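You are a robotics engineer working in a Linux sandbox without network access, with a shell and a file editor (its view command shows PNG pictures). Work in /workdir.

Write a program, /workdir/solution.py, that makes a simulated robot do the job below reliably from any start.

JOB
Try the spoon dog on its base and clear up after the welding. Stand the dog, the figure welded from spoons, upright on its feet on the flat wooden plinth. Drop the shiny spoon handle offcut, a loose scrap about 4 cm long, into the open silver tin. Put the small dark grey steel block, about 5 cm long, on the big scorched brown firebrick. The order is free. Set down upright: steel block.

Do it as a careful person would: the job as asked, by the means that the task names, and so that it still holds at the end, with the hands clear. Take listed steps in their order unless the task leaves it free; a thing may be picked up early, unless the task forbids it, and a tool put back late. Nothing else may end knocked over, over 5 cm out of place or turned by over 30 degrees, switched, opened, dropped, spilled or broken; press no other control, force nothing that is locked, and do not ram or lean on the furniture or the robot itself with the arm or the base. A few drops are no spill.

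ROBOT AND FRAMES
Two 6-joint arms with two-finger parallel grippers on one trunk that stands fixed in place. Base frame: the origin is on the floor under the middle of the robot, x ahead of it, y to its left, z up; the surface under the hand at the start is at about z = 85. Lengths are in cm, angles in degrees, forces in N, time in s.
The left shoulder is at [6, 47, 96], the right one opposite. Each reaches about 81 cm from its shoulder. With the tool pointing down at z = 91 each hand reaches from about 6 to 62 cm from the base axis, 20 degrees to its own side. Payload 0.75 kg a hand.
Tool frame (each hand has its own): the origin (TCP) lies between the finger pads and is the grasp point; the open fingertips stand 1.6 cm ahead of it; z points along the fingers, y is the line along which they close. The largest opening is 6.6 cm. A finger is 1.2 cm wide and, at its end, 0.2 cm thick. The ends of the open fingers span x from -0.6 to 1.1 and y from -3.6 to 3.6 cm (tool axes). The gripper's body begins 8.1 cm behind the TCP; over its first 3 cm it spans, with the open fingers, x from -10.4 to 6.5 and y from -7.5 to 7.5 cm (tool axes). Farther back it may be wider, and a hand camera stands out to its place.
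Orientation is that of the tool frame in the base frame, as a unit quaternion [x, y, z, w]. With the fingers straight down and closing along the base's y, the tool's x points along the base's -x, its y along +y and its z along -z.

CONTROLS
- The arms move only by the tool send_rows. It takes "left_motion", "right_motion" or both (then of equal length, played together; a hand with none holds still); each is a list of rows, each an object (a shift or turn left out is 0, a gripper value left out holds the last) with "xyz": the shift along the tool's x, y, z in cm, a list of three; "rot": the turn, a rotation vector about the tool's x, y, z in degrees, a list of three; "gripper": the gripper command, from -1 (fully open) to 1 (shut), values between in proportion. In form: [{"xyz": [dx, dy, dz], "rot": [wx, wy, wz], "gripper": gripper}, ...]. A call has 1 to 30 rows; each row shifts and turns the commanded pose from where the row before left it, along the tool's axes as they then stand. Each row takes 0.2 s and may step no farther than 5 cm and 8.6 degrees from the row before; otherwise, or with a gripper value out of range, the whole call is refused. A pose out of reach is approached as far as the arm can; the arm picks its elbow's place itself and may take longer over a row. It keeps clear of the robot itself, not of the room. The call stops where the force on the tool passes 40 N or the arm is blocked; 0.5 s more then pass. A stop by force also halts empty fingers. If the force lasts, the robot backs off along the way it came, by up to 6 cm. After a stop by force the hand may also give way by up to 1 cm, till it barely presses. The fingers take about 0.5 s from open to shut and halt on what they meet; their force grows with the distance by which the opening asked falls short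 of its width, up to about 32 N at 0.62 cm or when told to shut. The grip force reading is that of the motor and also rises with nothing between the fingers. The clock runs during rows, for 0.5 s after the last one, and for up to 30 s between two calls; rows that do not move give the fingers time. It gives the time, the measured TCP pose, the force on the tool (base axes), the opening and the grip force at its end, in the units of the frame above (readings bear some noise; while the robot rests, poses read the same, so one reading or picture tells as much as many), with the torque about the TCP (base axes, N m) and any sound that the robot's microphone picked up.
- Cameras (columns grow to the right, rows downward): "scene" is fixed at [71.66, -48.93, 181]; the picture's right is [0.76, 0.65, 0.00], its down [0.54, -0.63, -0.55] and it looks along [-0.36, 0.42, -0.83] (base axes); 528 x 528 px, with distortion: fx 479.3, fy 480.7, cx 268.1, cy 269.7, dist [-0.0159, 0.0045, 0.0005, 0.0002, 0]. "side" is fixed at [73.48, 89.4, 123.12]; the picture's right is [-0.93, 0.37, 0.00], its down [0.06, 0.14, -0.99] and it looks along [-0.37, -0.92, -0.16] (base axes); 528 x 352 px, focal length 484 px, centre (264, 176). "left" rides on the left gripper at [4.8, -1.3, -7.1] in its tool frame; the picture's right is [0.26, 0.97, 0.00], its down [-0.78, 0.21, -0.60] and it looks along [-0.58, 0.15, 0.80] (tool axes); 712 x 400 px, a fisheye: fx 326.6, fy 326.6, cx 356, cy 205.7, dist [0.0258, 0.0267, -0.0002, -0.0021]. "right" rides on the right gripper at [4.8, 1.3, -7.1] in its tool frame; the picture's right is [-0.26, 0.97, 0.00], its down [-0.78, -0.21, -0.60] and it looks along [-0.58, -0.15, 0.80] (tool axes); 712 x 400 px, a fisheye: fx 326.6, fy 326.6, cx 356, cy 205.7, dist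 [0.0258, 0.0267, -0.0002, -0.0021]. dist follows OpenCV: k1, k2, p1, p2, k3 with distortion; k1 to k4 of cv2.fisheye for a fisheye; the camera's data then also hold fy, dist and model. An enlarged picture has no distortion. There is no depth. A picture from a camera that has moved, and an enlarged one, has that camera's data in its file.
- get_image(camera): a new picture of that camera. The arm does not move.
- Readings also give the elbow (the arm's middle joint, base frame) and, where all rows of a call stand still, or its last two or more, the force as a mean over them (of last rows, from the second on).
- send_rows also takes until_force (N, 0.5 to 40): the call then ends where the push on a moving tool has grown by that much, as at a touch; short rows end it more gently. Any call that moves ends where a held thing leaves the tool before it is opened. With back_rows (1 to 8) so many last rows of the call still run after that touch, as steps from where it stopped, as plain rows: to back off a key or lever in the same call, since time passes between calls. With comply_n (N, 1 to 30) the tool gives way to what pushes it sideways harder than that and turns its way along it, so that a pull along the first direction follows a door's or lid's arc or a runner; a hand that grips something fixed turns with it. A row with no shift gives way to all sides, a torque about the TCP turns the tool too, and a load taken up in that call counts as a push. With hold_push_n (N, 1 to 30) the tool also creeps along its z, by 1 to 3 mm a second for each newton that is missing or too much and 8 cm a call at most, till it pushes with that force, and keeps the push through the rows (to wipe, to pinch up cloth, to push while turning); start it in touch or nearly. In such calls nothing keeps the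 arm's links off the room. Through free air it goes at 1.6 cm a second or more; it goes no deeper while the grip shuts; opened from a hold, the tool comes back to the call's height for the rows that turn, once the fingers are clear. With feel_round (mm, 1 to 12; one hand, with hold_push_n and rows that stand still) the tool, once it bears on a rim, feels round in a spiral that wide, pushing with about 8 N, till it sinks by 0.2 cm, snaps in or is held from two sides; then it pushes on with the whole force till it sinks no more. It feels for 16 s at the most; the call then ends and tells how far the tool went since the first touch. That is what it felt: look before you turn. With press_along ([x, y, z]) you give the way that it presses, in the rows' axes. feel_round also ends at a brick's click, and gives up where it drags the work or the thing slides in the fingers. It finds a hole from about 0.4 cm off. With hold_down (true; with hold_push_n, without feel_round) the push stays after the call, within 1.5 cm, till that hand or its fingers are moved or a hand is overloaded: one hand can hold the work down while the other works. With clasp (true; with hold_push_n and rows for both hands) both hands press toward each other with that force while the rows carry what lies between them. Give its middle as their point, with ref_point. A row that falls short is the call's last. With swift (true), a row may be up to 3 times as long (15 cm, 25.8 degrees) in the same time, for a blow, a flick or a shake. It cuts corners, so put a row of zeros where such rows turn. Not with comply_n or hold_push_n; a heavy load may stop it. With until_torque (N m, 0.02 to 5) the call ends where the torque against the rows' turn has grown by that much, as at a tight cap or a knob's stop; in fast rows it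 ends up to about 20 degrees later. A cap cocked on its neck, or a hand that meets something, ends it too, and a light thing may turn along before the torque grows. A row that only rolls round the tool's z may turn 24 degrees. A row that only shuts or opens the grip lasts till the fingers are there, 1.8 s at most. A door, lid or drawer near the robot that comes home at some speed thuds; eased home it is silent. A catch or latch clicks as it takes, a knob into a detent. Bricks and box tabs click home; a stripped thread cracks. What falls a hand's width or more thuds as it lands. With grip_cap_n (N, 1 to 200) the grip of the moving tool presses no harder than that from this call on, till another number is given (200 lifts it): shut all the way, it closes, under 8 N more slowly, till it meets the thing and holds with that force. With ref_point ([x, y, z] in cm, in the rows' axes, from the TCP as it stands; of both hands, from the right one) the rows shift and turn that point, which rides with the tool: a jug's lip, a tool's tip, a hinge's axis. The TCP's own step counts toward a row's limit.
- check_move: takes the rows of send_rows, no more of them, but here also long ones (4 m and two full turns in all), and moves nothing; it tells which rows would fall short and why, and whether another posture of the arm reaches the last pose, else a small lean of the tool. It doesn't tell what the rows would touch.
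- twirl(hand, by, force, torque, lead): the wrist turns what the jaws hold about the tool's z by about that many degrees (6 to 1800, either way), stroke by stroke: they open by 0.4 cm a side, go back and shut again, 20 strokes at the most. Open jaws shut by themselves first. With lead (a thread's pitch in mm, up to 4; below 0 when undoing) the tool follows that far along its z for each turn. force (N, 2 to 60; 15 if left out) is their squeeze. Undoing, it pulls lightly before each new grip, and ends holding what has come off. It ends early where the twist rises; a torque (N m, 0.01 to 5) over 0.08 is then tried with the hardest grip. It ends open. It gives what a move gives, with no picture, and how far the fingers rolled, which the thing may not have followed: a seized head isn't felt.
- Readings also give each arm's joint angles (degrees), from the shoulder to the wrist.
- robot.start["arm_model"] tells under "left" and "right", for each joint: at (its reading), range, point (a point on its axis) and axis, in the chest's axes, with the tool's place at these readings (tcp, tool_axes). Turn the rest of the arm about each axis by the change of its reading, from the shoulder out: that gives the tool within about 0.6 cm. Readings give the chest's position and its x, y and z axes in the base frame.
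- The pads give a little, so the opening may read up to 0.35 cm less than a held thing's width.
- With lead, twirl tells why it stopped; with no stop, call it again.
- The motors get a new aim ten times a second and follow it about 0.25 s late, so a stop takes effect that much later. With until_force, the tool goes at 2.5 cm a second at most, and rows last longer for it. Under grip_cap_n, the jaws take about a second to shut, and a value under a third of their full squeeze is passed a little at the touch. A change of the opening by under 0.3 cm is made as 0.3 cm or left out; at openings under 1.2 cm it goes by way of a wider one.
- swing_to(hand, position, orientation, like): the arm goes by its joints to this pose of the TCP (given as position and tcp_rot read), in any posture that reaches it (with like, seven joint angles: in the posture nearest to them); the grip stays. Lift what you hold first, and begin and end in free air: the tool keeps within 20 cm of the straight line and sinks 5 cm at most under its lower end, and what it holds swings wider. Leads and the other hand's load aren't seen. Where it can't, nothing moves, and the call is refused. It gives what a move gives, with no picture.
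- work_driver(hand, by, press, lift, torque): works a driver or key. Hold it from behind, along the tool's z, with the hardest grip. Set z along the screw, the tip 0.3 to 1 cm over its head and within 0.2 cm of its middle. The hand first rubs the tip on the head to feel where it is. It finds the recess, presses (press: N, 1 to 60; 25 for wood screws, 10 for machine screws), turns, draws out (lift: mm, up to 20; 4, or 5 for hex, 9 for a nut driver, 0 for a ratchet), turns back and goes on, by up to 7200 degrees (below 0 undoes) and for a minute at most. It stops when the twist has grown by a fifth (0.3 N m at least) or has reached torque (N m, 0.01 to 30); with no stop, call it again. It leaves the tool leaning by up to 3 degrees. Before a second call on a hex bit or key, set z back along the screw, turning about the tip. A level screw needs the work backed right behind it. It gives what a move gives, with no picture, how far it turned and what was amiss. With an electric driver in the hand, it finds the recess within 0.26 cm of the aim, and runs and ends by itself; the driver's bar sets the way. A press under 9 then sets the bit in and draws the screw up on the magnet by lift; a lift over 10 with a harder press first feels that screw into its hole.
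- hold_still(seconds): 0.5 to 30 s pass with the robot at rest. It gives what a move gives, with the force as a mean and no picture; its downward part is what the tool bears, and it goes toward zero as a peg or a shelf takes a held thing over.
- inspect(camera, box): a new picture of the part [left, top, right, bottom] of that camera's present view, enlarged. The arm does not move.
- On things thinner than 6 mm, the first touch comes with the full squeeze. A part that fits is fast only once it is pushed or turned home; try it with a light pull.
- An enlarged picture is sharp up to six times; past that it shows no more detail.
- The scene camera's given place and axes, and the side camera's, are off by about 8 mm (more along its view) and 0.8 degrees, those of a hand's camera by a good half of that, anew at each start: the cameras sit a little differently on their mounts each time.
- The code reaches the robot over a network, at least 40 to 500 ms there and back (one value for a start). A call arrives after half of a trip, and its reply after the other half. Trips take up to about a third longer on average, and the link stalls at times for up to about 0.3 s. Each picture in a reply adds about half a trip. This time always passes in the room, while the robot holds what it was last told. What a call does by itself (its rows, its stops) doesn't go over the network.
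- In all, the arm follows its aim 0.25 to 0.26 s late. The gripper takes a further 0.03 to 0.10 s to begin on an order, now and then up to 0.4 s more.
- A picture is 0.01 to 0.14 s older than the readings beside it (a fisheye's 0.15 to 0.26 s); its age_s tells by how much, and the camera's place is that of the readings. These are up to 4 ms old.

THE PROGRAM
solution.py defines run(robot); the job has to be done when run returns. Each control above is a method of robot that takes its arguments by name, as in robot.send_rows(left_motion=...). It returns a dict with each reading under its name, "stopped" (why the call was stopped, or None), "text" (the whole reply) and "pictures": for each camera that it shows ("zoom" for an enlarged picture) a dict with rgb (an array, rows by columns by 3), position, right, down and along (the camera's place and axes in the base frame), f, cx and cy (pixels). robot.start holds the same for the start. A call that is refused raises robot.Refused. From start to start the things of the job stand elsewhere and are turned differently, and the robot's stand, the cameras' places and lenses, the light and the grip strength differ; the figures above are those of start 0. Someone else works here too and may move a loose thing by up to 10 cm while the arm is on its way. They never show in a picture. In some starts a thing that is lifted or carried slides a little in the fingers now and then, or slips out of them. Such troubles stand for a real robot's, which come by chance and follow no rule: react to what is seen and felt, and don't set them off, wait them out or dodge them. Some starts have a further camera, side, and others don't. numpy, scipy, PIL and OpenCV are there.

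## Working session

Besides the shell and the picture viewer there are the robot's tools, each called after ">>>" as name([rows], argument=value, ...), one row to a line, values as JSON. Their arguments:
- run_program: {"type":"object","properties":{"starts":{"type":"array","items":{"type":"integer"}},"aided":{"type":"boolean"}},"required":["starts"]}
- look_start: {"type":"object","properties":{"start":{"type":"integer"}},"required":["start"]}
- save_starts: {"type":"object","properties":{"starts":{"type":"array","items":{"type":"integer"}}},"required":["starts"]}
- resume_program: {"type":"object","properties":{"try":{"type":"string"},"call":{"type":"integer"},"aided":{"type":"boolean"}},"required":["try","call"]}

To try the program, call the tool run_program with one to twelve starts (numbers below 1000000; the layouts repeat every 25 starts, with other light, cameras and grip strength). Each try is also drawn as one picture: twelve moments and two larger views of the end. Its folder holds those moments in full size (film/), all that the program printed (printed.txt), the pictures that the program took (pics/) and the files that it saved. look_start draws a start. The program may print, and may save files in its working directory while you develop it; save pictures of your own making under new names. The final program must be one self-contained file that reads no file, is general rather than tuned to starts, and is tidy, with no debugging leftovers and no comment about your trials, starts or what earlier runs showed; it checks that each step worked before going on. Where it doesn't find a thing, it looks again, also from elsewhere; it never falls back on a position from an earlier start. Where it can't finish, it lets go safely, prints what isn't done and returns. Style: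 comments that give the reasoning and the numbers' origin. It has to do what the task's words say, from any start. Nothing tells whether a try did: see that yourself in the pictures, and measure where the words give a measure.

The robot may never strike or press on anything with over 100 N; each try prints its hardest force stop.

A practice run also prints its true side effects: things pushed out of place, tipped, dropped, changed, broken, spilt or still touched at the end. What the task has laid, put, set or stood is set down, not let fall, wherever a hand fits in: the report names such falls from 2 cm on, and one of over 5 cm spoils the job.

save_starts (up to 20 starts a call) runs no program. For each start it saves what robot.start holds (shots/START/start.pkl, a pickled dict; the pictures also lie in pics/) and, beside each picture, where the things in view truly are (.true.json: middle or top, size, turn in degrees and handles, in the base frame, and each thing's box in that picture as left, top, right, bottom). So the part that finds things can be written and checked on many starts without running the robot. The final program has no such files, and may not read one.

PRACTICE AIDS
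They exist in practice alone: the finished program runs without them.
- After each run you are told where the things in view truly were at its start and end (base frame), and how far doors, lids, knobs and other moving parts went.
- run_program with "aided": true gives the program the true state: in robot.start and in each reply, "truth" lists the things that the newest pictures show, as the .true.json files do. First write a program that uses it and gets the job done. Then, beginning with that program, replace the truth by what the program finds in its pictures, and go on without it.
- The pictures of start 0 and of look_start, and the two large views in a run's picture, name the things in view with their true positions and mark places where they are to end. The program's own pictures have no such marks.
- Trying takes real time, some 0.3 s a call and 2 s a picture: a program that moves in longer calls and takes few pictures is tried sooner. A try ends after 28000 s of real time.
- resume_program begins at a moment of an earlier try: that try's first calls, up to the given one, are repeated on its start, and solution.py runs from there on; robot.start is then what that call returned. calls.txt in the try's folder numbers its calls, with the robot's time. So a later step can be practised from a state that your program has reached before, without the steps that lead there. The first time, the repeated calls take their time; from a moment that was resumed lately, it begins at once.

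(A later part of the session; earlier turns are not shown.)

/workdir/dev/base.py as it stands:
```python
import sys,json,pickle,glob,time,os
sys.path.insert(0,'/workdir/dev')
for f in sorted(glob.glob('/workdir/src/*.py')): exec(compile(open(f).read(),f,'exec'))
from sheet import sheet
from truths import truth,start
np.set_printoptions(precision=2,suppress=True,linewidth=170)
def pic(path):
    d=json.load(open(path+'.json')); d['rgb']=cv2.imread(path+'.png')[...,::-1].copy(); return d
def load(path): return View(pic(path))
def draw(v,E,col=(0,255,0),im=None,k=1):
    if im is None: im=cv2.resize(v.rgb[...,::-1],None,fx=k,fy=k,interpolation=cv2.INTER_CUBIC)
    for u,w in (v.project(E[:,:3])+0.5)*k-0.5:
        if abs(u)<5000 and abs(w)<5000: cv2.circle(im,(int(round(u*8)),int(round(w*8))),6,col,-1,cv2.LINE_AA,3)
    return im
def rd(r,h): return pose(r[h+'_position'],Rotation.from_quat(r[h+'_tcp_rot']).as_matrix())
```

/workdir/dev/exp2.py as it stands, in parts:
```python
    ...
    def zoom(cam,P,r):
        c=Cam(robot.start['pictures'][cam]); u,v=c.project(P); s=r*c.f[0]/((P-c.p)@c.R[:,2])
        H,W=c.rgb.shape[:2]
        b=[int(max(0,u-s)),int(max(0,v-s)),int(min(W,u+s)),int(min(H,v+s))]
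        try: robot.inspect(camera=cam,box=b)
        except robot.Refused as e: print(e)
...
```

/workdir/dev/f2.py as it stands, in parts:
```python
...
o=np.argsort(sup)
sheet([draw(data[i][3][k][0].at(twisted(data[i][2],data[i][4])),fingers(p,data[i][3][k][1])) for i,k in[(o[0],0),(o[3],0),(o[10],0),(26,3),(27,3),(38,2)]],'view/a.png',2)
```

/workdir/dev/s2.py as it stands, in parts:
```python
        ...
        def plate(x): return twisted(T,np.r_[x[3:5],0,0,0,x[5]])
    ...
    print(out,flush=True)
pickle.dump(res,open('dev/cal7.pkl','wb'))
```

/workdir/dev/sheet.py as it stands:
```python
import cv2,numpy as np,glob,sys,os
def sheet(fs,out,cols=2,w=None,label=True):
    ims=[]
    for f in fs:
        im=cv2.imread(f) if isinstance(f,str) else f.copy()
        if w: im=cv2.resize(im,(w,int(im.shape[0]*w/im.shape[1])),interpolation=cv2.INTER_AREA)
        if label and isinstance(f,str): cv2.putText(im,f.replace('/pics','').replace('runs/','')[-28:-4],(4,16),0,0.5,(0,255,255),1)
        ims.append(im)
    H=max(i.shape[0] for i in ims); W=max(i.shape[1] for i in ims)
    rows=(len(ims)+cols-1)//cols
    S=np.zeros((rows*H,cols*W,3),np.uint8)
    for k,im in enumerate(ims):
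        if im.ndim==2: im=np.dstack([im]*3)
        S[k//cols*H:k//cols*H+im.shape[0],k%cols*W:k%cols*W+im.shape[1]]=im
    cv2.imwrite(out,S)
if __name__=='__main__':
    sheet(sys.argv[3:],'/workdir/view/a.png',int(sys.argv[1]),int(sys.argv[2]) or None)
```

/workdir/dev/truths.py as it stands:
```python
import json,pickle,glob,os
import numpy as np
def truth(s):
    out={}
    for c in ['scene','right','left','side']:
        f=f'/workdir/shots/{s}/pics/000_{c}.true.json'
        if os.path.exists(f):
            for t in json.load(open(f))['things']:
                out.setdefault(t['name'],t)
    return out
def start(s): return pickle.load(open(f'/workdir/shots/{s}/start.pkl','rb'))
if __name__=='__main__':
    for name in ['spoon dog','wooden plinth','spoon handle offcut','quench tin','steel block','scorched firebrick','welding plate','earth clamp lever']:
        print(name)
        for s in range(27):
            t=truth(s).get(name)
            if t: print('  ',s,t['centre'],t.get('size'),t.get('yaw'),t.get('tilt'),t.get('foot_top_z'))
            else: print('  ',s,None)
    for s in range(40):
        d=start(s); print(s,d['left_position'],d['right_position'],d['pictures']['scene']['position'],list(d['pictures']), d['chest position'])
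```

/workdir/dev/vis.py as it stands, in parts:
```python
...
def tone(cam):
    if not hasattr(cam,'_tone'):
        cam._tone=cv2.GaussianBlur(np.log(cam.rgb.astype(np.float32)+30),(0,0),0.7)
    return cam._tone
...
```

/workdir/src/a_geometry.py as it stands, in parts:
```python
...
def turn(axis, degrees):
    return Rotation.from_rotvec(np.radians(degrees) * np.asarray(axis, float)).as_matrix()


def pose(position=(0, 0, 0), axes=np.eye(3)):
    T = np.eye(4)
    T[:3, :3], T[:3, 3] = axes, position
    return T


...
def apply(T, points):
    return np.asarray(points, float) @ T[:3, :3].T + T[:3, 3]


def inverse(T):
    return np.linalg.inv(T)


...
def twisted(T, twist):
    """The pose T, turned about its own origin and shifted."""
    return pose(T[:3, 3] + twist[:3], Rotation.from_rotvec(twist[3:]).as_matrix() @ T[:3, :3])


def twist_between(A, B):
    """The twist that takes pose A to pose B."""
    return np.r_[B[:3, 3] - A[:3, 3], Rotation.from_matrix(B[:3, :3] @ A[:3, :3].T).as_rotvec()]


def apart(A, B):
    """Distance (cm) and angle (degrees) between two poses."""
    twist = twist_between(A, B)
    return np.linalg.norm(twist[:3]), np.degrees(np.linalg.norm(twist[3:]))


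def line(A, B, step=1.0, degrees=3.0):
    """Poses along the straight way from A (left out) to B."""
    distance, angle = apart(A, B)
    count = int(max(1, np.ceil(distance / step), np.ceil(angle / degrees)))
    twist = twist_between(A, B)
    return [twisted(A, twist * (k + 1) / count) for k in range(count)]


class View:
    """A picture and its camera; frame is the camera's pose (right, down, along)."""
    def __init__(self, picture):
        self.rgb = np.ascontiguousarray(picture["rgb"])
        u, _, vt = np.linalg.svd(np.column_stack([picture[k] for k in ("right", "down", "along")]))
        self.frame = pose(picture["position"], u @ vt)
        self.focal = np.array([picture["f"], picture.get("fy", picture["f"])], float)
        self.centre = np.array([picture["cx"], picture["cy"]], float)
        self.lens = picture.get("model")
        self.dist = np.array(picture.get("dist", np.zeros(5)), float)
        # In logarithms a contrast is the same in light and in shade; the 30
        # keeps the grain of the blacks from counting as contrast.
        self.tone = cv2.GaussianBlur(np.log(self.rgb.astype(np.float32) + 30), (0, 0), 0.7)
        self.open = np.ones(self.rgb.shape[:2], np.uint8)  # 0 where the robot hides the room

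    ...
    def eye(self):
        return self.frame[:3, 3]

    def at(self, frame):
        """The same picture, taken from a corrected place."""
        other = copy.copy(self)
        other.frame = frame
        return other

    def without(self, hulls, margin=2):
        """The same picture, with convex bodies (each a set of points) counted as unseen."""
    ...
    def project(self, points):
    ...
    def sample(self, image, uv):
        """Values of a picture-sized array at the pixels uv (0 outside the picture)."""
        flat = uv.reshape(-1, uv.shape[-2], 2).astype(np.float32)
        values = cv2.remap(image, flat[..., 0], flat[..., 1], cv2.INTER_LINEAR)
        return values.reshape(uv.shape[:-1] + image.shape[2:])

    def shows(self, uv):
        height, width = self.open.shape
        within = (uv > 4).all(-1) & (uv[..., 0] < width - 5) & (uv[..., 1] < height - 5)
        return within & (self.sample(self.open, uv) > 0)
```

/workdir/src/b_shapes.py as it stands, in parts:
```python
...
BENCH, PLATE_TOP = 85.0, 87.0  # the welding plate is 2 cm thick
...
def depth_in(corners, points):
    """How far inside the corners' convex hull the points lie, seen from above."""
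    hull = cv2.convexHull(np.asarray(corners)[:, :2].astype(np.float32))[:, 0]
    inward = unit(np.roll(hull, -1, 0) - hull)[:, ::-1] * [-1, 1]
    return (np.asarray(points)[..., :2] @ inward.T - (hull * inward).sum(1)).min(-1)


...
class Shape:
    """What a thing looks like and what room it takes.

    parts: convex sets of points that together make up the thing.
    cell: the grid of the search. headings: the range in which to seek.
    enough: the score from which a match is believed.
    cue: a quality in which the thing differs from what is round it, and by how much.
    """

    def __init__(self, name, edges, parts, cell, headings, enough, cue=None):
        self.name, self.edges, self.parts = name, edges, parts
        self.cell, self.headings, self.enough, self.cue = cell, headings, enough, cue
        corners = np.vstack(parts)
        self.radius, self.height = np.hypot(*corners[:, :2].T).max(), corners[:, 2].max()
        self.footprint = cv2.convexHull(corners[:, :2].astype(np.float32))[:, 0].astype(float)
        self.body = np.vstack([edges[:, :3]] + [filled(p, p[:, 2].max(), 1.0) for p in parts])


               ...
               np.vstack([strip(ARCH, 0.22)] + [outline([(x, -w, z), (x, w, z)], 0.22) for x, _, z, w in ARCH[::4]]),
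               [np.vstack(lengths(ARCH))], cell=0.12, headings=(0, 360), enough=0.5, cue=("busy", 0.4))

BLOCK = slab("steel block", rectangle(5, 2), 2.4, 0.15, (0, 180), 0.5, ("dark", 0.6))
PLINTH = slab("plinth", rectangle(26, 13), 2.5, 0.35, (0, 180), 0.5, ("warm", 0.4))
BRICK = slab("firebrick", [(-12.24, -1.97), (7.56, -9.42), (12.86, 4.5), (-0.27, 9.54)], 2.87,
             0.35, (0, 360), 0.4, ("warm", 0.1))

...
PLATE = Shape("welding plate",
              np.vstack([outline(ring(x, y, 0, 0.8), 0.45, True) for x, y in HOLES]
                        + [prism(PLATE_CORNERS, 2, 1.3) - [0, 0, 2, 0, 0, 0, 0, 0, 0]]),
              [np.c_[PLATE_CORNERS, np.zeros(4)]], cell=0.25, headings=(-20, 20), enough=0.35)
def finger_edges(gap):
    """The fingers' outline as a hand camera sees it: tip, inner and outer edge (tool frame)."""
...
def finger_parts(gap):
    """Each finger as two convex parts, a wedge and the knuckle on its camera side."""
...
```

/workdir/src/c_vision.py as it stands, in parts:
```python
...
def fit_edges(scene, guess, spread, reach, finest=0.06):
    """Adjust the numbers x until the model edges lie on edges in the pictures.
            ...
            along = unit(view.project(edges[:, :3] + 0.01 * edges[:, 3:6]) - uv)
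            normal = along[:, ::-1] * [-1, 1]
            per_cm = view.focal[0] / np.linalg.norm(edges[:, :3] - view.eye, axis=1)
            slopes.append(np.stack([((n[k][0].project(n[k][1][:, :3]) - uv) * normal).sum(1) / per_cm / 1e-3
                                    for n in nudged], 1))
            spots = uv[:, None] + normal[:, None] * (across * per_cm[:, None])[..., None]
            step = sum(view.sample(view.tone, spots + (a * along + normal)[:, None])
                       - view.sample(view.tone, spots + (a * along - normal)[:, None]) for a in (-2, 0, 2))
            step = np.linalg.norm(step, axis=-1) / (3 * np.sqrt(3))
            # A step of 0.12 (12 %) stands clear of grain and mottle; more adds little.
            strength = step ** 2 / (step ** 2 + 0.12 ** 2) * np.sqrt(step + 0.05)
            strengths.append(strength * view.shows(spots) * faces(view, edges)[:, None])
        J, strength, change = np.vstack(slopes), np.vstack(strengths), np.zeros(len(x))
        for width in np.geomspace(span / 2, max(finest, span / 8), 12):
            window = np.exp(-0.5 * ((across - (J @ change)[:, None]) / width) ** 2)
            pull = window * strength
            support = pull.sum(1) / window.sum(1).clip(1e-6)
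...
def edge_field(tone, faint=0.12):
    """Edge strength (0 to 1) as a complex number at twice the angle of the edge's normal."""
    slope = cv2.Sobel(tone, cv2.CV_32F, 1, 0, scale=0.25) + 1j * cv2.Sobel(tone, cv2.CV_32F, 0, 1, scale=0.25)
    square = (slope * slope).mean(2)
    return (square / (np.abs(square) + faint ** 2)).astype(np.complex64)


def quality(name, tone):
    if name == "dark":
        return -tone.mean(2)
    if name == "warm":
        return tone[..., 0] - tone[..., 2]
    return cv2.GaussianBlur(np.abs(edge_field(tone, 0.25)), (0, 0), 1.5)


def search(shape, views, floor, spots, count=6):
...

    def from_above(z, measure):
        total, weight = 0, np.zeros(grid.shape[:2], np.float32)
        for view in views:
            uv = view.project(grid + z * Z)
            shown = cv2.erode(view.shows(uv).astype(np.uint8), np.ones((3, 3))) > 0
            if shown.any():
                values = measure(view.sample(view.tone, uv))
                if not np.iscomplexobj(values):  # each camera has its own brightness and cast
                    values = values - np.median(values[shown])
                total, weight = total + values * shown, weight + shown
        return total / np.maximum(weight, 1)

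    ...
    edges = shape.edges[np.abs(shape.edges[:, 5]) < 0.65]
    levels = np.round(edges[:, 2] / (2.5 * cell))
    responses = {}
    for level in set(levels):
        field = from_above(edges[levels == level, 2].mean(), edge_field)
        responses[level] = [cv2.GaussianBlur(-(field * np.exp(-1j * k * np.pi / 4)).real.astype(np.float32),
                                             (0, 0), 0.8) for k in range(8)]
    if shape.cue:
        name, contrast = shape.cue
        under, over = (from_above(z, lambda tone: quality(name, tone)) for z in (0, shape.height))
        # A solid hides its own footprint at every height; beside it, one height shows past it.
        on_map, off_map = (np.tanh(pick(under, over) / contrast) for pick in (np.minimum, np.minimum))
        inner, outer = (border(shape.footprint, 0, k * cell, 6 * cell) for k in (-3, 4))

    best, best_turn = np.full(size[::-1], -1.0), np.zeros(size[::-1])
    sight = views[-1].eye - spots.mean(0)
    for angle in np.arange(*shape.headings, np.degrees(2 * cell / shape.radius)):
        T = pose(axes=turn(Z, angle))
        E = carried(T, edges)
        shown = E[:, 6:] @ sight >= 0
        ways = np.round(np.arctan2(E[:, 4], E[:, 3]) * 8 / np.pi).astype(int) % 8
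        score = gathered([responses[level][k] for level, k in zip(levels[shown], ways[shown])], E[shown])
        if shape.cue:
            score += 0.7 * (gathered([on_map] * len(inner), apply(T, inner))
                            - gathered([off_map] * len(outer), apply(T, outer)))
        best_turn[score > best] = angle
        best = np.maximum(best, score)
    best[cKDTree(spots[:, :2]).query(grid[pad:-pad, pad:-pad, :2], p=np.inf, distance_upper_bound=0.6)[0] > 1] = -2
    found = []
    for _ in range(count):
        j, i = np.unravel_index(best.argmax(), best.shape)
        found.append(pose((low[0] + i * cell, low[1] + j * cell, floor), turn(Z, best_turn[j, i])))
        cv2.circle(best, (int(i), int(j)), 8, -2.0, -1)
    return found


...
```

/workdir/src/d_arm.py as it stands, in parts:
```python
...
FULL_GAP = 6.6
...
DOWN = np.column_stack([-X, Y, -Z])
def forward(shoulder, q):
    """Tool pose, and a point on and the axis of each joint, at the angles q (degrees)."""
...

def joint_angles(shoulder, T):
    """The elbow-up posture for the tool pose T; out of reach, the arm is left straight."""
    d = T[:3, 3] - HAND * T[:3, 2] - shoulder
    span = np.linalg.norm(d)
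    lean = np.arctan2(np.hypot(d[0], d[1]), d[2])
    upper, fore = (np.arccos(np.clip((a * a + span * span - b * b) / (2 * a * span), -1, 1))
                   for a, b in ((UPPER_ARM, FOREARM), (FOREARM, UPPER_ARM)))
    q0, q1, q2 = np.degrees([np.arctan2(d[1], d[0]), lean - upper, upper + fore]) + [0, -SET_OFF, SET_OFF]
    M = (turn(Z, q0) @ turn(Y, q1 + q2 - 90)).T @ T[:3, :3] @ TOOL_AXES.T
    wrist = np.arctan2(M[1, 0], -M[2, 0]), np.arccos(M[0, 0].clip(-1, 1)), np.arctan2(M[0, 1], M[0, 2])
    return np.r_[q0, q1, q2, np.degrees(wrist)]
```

```bash
cd /workdir && cat > dev/s3.py <<'EOF'
from base import *
res=pickle.load(open('dev/cal7.pkl','rb')); ims=[]
for s in (1,15,32,7,6,9):
    fix,P,W=res[s]; views=[load(p[:-4]) for p in sorted(glob.glob(f'runs/007_start{s}/pics/*zoom.png'))]
    views=[v.at(fix@v.frame) for v in views]; pc=P[:3,3]
    xs=np.arange(-20,22,.12)+pc[0]; ys=np.arange(-10,42,.12)+pc[1]
    G=np.stack(np.broadcast_arrays(xs[:,None],ys[None,:],89.4),-1); acc=0;w=0
    for v in views:
        uv=v.project(G); ok=v.shows(uv)[...,None]; acc=acc+v.sample(v.tone,uv)*ok.astype(float); w=w+ok
    t=(acc/np.maximum(w,1)).astype(np.float32); im=(np.exp(t)-30).clip(0,255).astype(np.uint8)[...,::-1].copy(); cv2.putText(im,str(s),(5,20),0,.7,(0,255,255),2); ims.append(im)
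    q=cv2.GaussianBlur(t[...,0]-t[...,2],(0,0),1.5); ims.append(((q-np.median(q))*600+100).clip(0,255).astype(np.uint8))
sheet(ims,'view/a.png',4)
EOF
python3 dev/s3.py
```

```text
(no output)
```

View /workdir/view/a.png

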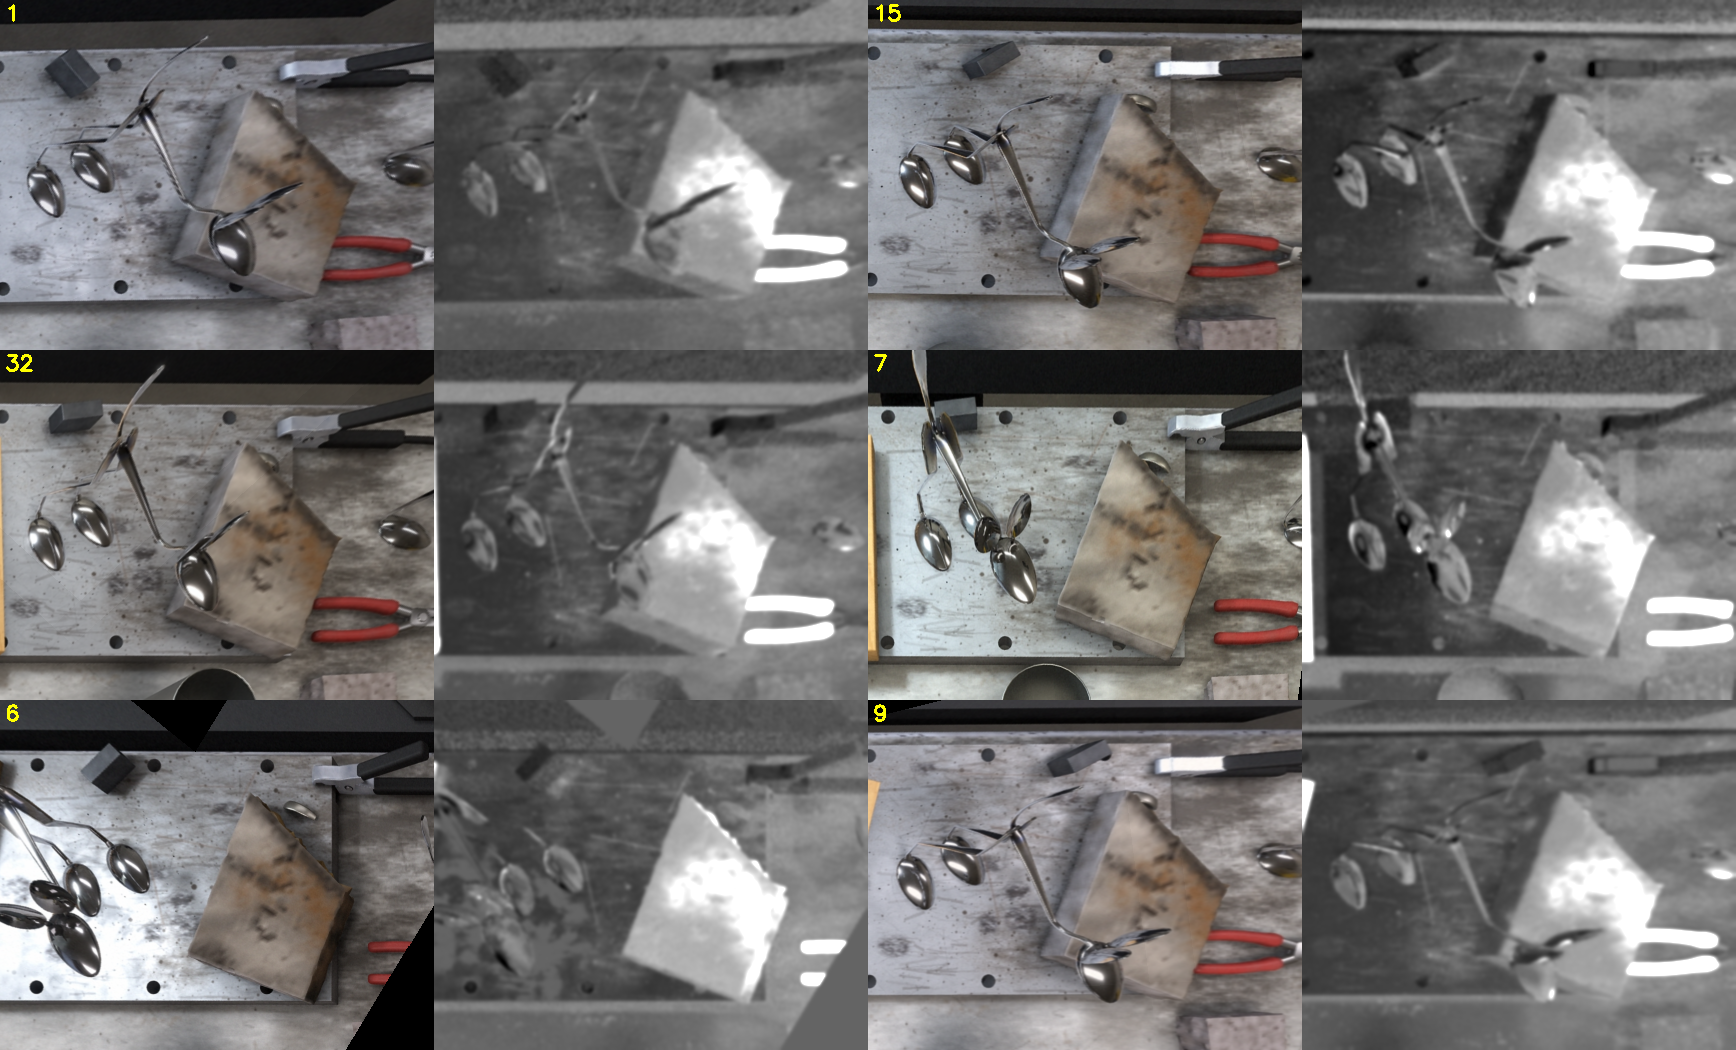

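```bash
cd /workdir && python3 - <<'EOF'
s=open('/workdir/src/a_geometry.py').read()
s=s.replace('''    return Rotation.from_rotvec(np.radians(degrees) * np.asarray(axis, float)).as_matrix()''','''    return cv2.Rodrigues(np.radians(degrees) * np.asarray(axis, float))[0]''')
s=s.replace('''Rotation.from_rotvec(twist[3:]).as_matrix() @ T[:3, :3])''','''cv2.Rodrigues(np.array(twist[3:], float))[0] @ T[:3, :3])''')
s=s.replace('''        # In logarithms a contrast is the same in light and in shade; the 30
        # keeps the grain of the blacks from counting as contrast.
        self.tone = cv2.GaussianBlur(np.log(self.rgb.astype(np.float32) + 30), (0, 0), 0.7)
''','''        # The tone has two channels, brightness and warmth (red over blue). In logarithms a
        # contrast is the same in light and in shade; the 30 keeps the grain of the blacks
        # from counting. Warmth is faint and grainy, so it is doubled and smoothed more.
        logs = np.log(self.rgb.astype(np.float32) + 30)
        self.tone = np.dstack([cv2.GaussianBlur(logs.mean(2), (0, 0), 0.7),
                               cv2.GaussianBlur(2 * (logs[..., 0] - logs[..., 2]), (0, 0), 1.3)])
''')
open('/workdir/src/a_geometry.py','w').write(s)

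s=open('/workdir/src/b_shapes.py').read()
s=s.replace('''    cue: a quality in which the thing differs from what is round it, and by how much.''','''    cue: a quality in which the thing differs from what is round it, by how much, and
    from which height up.''')
s=s.replace('("busy", 0.4)','("busy", 0.4, 0)').replace('("dark", 0.6)','("dark", 0.5, 0)').replace('("warm", 0.4)','("warm", 0.8, 0)').replace('("warm", 0.1)','("warm", 0.25, 2.8)')
open('/workdir/src/b_shapes.py','w').write(s)

s=open('/workdir/src/c_vision.py').read()
s=s.replace("step = np.linalg.norm(step, axis=-1) / (3 * np.sqrt(3))","step = np.linalg.norm(step, axis=-1) / 3")
s=s.replace("square = (slope * slope).mean(2)","square = (slope * slope).sum(2)")
s=s.replace("return -tone.mean(2)","return -tone[..., 0]").replace("return tone[..., 0] - tone[..., 2]","return np.ascontiguousarray(tone[..., 1])")
s=s.replace('''        name, contrast = shape.cue
        under, over = (from_above(z, lambda tone: quality(name, tone)) for z in (0, shape.height))
        # A solid hides its own footprint at every height; beside it, one height shows past it.
        on_map, off_map = (np.tanh(pick(under, over) / contrast) for pick in (np.minimum, np.minimum))
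''','''        name, contrast, lowest = shape.cue
        # A solid covers its own footprint at every height; beside it, one height shows past it.
        cover = np.tanh(np.minimum(*(from_above(z, lambda tone: quality(name, tone))
                                     for z in (lowest, shape.height))) / contrast)
''').replace("[on_map]","[cover]").replace("[off_map]","[cover]")
s=s.replace('''            name, contrast = shape.cue
            hull = cv2.convexHull(view.project(apply(T, shape.parts[0])).astype(np.float32))[:, 0]
''','''            name, contrast, lowest = shape.cue
            corners = shape.parts[0][shape.parts[0][:, 2] >= lowest]
            hull = cv2.convexHull(view.project(apply(T, corners)).astype(np.float32))[:, 0]
''')
s=s.replace('''                    values = values - np.median(values[shown])
''','''                    values = values - np.median(values[shown & near] if (shown & near).any() else values[shown])
''').replace('''    def from_above(z, measure):''','''    near = cKDTree(spots[:, :2]).query(grid[..., :2], p=np.inf, distance_upper_bound=0.6)[0] < 1

    def from_above(z, measure):''').replace('''    best[cKDTree(spots[:, :2]).query(grid[pad:-pad, pad:-pad, :2], p=np.inf, distance_upper_bound=0.6)[0] > 1] = -2''','''    best[~near[pad:-pad, pad:-pad]] = -2''')
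s+='''class Bench:
    """The welding plate and the bench round it, as a map of their stains and scratches.

    The fixed camera draws the map. Matching a hand picture with it tells where that
    hand really is, which the motors' readings do only to a centimetre and some degrees.
    """

    CELL = 0.1

    def __init__(self, plate):
        self.plate = plate
        self.corners = apply(plate, PLATE.parts[0])
        self.rear = self.corners[:, 0].min() - 0.5  # the bench ends just behind the plate
        self.low = np.array([self.rear, plate[1, 3] - 55])
        xs, ys = (self.low[k] + np.arange(0, extent, self.CELL) for k, extent in enumerate((62, 110)))
        self.grid = np.stack(np.broadcast_arrays(xs, ys[:, None], 0.0), -1)
        self.grid[..., 2] = self.height(self.grid)
        self.marks = self.known = None

    def height(self, points):
        return np.where(depth_in(self.corners, points) > 0, PLATE_TOP, BENCH)

    def texture(self, view, grid):
        """Marks between 1 and 6 mm in size as seen from above, and where they are seen."""
        uv = view.project(grid)
        shown = view.shows(uv).astype(np.float32)
        grey = view.sample(view.tone, uv)[..., 0] * shown
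        fine, coarse = (cv2.GaussianBlur(grey, (0, 0), s) / cv2.GaussianBlur(shown, (0, 0), s).clip(1e-3)
                        for s in (0.8, 6))
        return np.tanh((fine - coarse) / 0.12) * shown, shown

    def draw(self, views):
        marks, shown = np.sum([self.texture(view, self.grid) for view in views], 0)
        self.marks, self.known = marks / shown.clip(1), shown.clip(0, 1)

    def matches(self, view, half, reach):
        """Points of the map, the pixels at which the view shows them, and how alike they look."""
        h, r = int(half / self.CELL), int(reach / self.CELL)
        foot = ((view.eye[:2] - self.low) / self.CELL).astype(int)
        span = int(min(1.6 * (view.eye[2] - PLATE_TOP) + 8, 45) / self.CELL)  # beyond, the view is too flat
        window = tuple(slice(max(0, c - span), max(1, c + span)) for c in foot[::-1])
        grid, marks, known = self.grid[window], self.marks[window], self.known[window]
        seen, shown = (np.pad(a, r) for a in self.texture(view, grid))
        seen += np.random.default_rng(0).normal(0, 0.01, seen.shape).astype(np.float32)  # no flat patch may match
        found = []
        for i in range(h, marks.shape[0] - h, h):
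            for j in range(h, marks.shape[1] - h, h):
                patch, area = np.s_[i - h:i + h + 1, j - h:j + h + 1], np.s_[i - h:i + h + 2 * r + 1, j - h:j + h + 2 * r + 1]
                if known[patch].mean() < 0.75 or shown[area].mean() < 0.5:
                    continue
                m = cv2.matchTemplate(seen[area], marks[patch], cv2.TM_CCOEFF_NORMED)
                _, top, _, (u, v) = cv2.minMaxLoc(m)
                if top > 0.35 and 0 < u < 2 * r and 0 < v < 2 * r:
                    shift = [at - r + (b - a) / (4 * top - 2 * a - 2 * b + 1e-9)
                             for at, a, b in ((u, m[v, u - 1], m[v, u + 1]), (v, m[v - 1, u], m[v + 1, u]))]
                    found.append(np.r_[grid[i, j], grid[i, j] + np.r_[shift, 0] * self.CELL, top])
        found = np.array(found).reshape(-1, 7)
        return found[:, :3], view.project(found[:, 3:6]), found[:, 6]

    def locate(self, view, mount, tool, doubt):
        """The tool's true pose and its covariance, from a guess with covariance doubt; or None."""
        def camera(x):
            return view.at(twisted(tool, x) @ mount)

        x, prior, dice = np.zeros(6), np.linalg.inv(doubt), np.random.default_rng(0)
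        wide = np.clip(4 * np.sqrt(doubt[0, 0] + doubt[1, 1] + 25 ** 2 * np.trace(doubt[3:, 3:])), 2, 7)
        for half, reach, slack in ((2.0, wide, 0.4), (1.6, 1.5, 0.2), (1.3, 0.6, 0.1)):
            points, pixels, alike = self.matches(camera(x), half, reach)
            if len(points) < 8:
                return None
            per_cm = view.focal[0] / np.linalg.norm(points - camera(x).eye, axis=1, keepdims=True)

            def misses(x):
                miss = (camera(x).project(points) - pixels) / per_cm
                return miss, np.stack([((camera(x + 1e-4 * e).project(points) - pixels) / per_cm - miss) / 1e-4
                                       for e in np.eye(6)], -1)

            if reach == wide:  # many matches are wrong at first: try threes, keep the one most agree with
                miss, J = misses(x)
                trials = []
                for _ in range(500):
                    three = dice.choice(len(points), 3, replace=False, p=alike ** 3 / (alike ** 3).sum())
                    A = J[three].reshape(6, 6) / 0.25
                    trials.append(np.linalg.solve(A.T @ A + prior, -A.T @ miss[three].ravel() / 0.25))
                x = max(trials, key=lambda d: alike @ np.exp(-((miss + J @ d) ** 2).sum(1) / (2 * slack ** 2))
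                        - 0.1 * d @ prior @ d)
            for _ in range(8):
                miss, J = misses(x)
                weight = (alike / (1 + (miss ** 2).sum(1) / slack ** 2) / slack) ** 2
                H = np.einsum("n,nai,naj->ij", weight, J, J) + prior
                x = x - np.linalg.solve(H, np.einsum("n,nai,na->i", weight, J, miss) + prior @ x)
        agreeing = (np.linalg.norm(miss, axis=1) < 1.5 * slack).sum()
        self.debug = agreeing, len(points)
        return (twisted(tool, x), np.linalg.inv(H)) if agreeing >= max(12, 0.4 * len(points)) else None


'''
open('/workdir/src/c_vision.py','w').write(s)

s=open('/workdir/src/d_arm.py').read()
s=s[:s.index('def joint_angles')]+s[s.index('def joint_angles'):].rstrip()+'''


def joint_twists(shoulder, q):
    """Columns: the tool's twist per radian of each joint."""
    T, points, axes = forward(shoulder, q)
    return np.hstack([np.cross(axes, T[:3, 3] - points), axes]).T


def pointing(azimuth, tilt):
    """Tool axes: fingers down, swung out toward the azimuth by tilt, closing level."""
    return turn(Z, azimuth) @ turn(Y, -tilt) @ DOWN


class Arm:
    """One arm, moved in the room's frame.

    The tool lies off its readings much as if each joint were read a few degrees wrong.
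    Each hand picture that matches the bench measures that error; the offsets of the
    joints, and of the arm's foot in the room, are fitted to those measurements, with most
    weight on the ones made in a like posture.
    """

    OFFSETS = np.r_[np.radians([1.5, 2, 2, 3, 3, 3]), 1.8, 1.8, 0.4]  # their likely size
    # The joints' ranges less a margin. Under 32 degrees the elbow is nearly straight, and
    # under 15 the wrist's two rolls line up and would have to spin.
    LOWEST, HIGHEST = np.array([(-115, 115), (-70, 62), (32, 160), (-160, 160), (15, 119), (-166, 166)]).T

    def __init__(self, robot, side):
        self.robot, self.side, self.sign = robot, side, 1 if side == "left" else -1
        self.shoulder = np.array([6.0, 47.0 * self.sign, 96.0])
        self.foot = self.shoulder  # the shoulder in the room's frame
        self.home = pose((24, 47 * self.sign, 114), DOWN)
        self.measured = []
        self.note(robot.start)
        self.mount = self.find_mount(View(robot.start["pictures"][side]))

    def note(self, reply):
        self.read = pose(reply[self.side + "_position"],
                         Rotation.from_quat(reply[self.side + "_tcp_rot"]).as_matrix())
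        self.gap = reply[self.side + "_finger_gap"]

    def find_mount(self, view):
        """The camera's pose in the tool frame. It sits up to 1 cm off; the fingers show how."""
        x, told = np.zeros(6), inverse(self.read) @ view.frame
        for reach, finest in ((1.0, 0.2), (0.4, 0.025)):
            x = fit_edges(lambda x: [(view.at(twisted(told, x)), finger_edges(self.gap))],
                          x, [0.4] * 3 + [0.008] * 3, reach, finest)
        return twisted(told, x)

    def error(self, read):
        """The twist from a read pose to the true one, its covariance, and the fitted offsets."""
        q = joint_angles(self.shoulder, read)
        H, b = np.diag(self.OFFSETS ** -2.0), np.zeros(9)
        for then, A, twist, doubt in self.measured:
            # Play and sag: a fifth of a degree a joint on the spot, more in other postures.
            loose = np.radians(0.2 + 0.012 * np.linalg.norm(q - then)) * A[:, :6]
            weighted = np.linalg.solve(doubt + loose @ loose.T + 1e-3 * A[:, 6:] @ A[:, 6:].T, A).T
            H, b = H + weighted @ A, b + weighted @ twist
        A, offsets = self.slopes(q), np.linalg.solve(H, b)
        return A @ offsets, A @ np.linalg.solve(H, A.T), offsets

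    def slopes(self, q):
        return np.hstack([joint_twists(self.shoulder, q), np.eye(6, 3)])

    @property
    def tool(self):
        return twisted(self.read, self.error(self.read)[0])

    def reading_for(self, T):
        read = T
        for _ in range(3):
            read = twisted(T, -self.error(read)[0])
        return read

    def posture(self, T):
        return joint_angles(self.foot, T)

    def slack(self, T):
        """Degrees left to the nearest joint limit at the tool pose T."""
        q = self.posture(T)
        return np.minimum(q - self.LOWEST, self.HIGHEST - q).min()

    def send(self, rows, **options):
        """Play the rows. Two still rows at the end let the arm, 0.25 s late, come to rest."""
        rows = rows + [{}, {}]
        for first in range(0, len(rows), 30):
            reply = self.robot.send_rows(**{self.side + "_motion": rows[first:first + 30]}, **options)
            self.note(reply)
            self.reply = reply
            if reply["stopped"] or "out of reach" in reply["text"]:
                return False
        return True

    def follow(self, poses, pace=3.0):
        """Move through the poses at pace cm a row. False if the arm was stopped.

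        The rows are steps from the present reading, so the lag that the soft joints have
        now is allowed for.
        """
        rows, last = [], self.read
        for T in poses:
            for step in line(last, self.reading_for(T), pace, min(8.0, 2.5 * pace)):
                D = inverse(last) @ step
                rows.append({"xyz": D[:3, 3].tolist(), "rot": np.degrees(twist_between(np.eye(4), D)[3:]).tolist()})
                last = step
        return self.send(rows)

    def move(self, T, within=0.3, pace=2.0, tries=4):
        """Go straight to T, and on by what friction in the joints leaves over."""
        for _ in range(tries):
            if not self.follow([T], pace):
                return False
            distance, angle = apart(self.tool, T)
            if distance < within and angle < 8 * within:
                break
        return True

    def open_to(self, gap):
        self.send([{"gripper": float(np.clip(1 - 2 * gap / FULL_GAP, -1, 1))}, {}])

    def look(self, bench, held=()):
        """A hand picture, placed in the room; held are parts that ride with the tool."""
        view = View(self.robot.get_image(camera=self.side)["pictures"][self.side]).at(self.mount)
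        view = view.without(finger_parts(self.gap) + list(held), margin=5)
        rows, columns = np.indices(view.open.shape)
        view.open[np.hypot(columns - view.centre[0], rows - view.centre[1]) > 365] = 0  # the lens's dark corners
        twist, doubt, _ = self.error(self.read)
        tool = twisted(self.read, twist)
        found = bench.locate(view, self.mount, tool, doubt + np.diag([0.4] * 3 + [0.02] * 3) ** 2)
        self.debug = tool, found
        if found:
            tool, doubt = found
            q = joint_angles(self.shoulder, self.read)
            self.measured.append((q, self.slopes(q), twist_between(self.read, tool), doubt))
            self.foot = self.shoulder + self.error(self.read)[2][6:]
        return view.at(tool @ self.mount)


'''
open('/workdir/src/d_arm.py','w').write(s)
EOF
python3 - <<'EOF'
import sys; sys.path.insert(0,'dev')
from base import *
# the mast: triangulate its foot from a few scene pictures
from scipy.optimize import least_squares
obs={2:((851-660)*1.6,98*1.6),3:((1158-990)*1.6,102*1.6),11:((507-330)*1.6,(754-660)*1.6),12:((821-660)*1.6,(759-660)*1.6),7:((861-660)*1.6,(410-330)*1.6),4:((1344-1320)*1.6,157*1.6)}
V={s:View(start(s)['pictures']['scene']) for s in obs}
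o=least_squares(lambda p:np.concatenate([V[s].project(p)-uv for s,uv in obs.items()]),[-5,0,80]); print(o.x,o.fun)
print(start(0)['arm_model']['right'])
EOF
```

```text
[-21.98  -0.44  82.68] [ 0.23  1.7   3.48  0.73 -2.44 -5.54  4.42 -4.46 -4.68  4.76  0.22  1.06]
{'at': [49.56, 7.22, 0.0, 62.94, 0.17, 110.33, 49.42], 'range': [[-175.0, 175.0], [-104.0, 70.0], [0.0, 0.0], [2.0, 178.0], [-175.0, 175.0], [-105.0, 126.0], [-175.0, 175.0]], 'point': [[6.0, -47.0, -4.8], [6.0, -47.0, 0.0], [6.0, -47.0, 0.0], [12.28, -39.63, 29.01], [24.48, -25.31, 35.8], [30.58, -18.15, 39.19], [30.5, -18.2, 28.72]], 'axis': [[0.0, 0.0, 1.0], [-0.7611, 0.6487, 0.0], [0.0, 0.0, 0.0], [-0.7611, 0.6487, 0.0], [0.6102, 0.7159, 0.3393], [-0.7617, 0.6479, 0.0028], [-0.0078, -0.0048, -1.0]], 'slides': [False, False, False, False, False, False, False], 'tcp': [30.44, -18.25, 19.22], 'tool_axes': [[-1.0, -0.0026, 0.007], [-0.0026, 1.0, -0.0047], [-0.007, -0.0047, -1.0]]}
```

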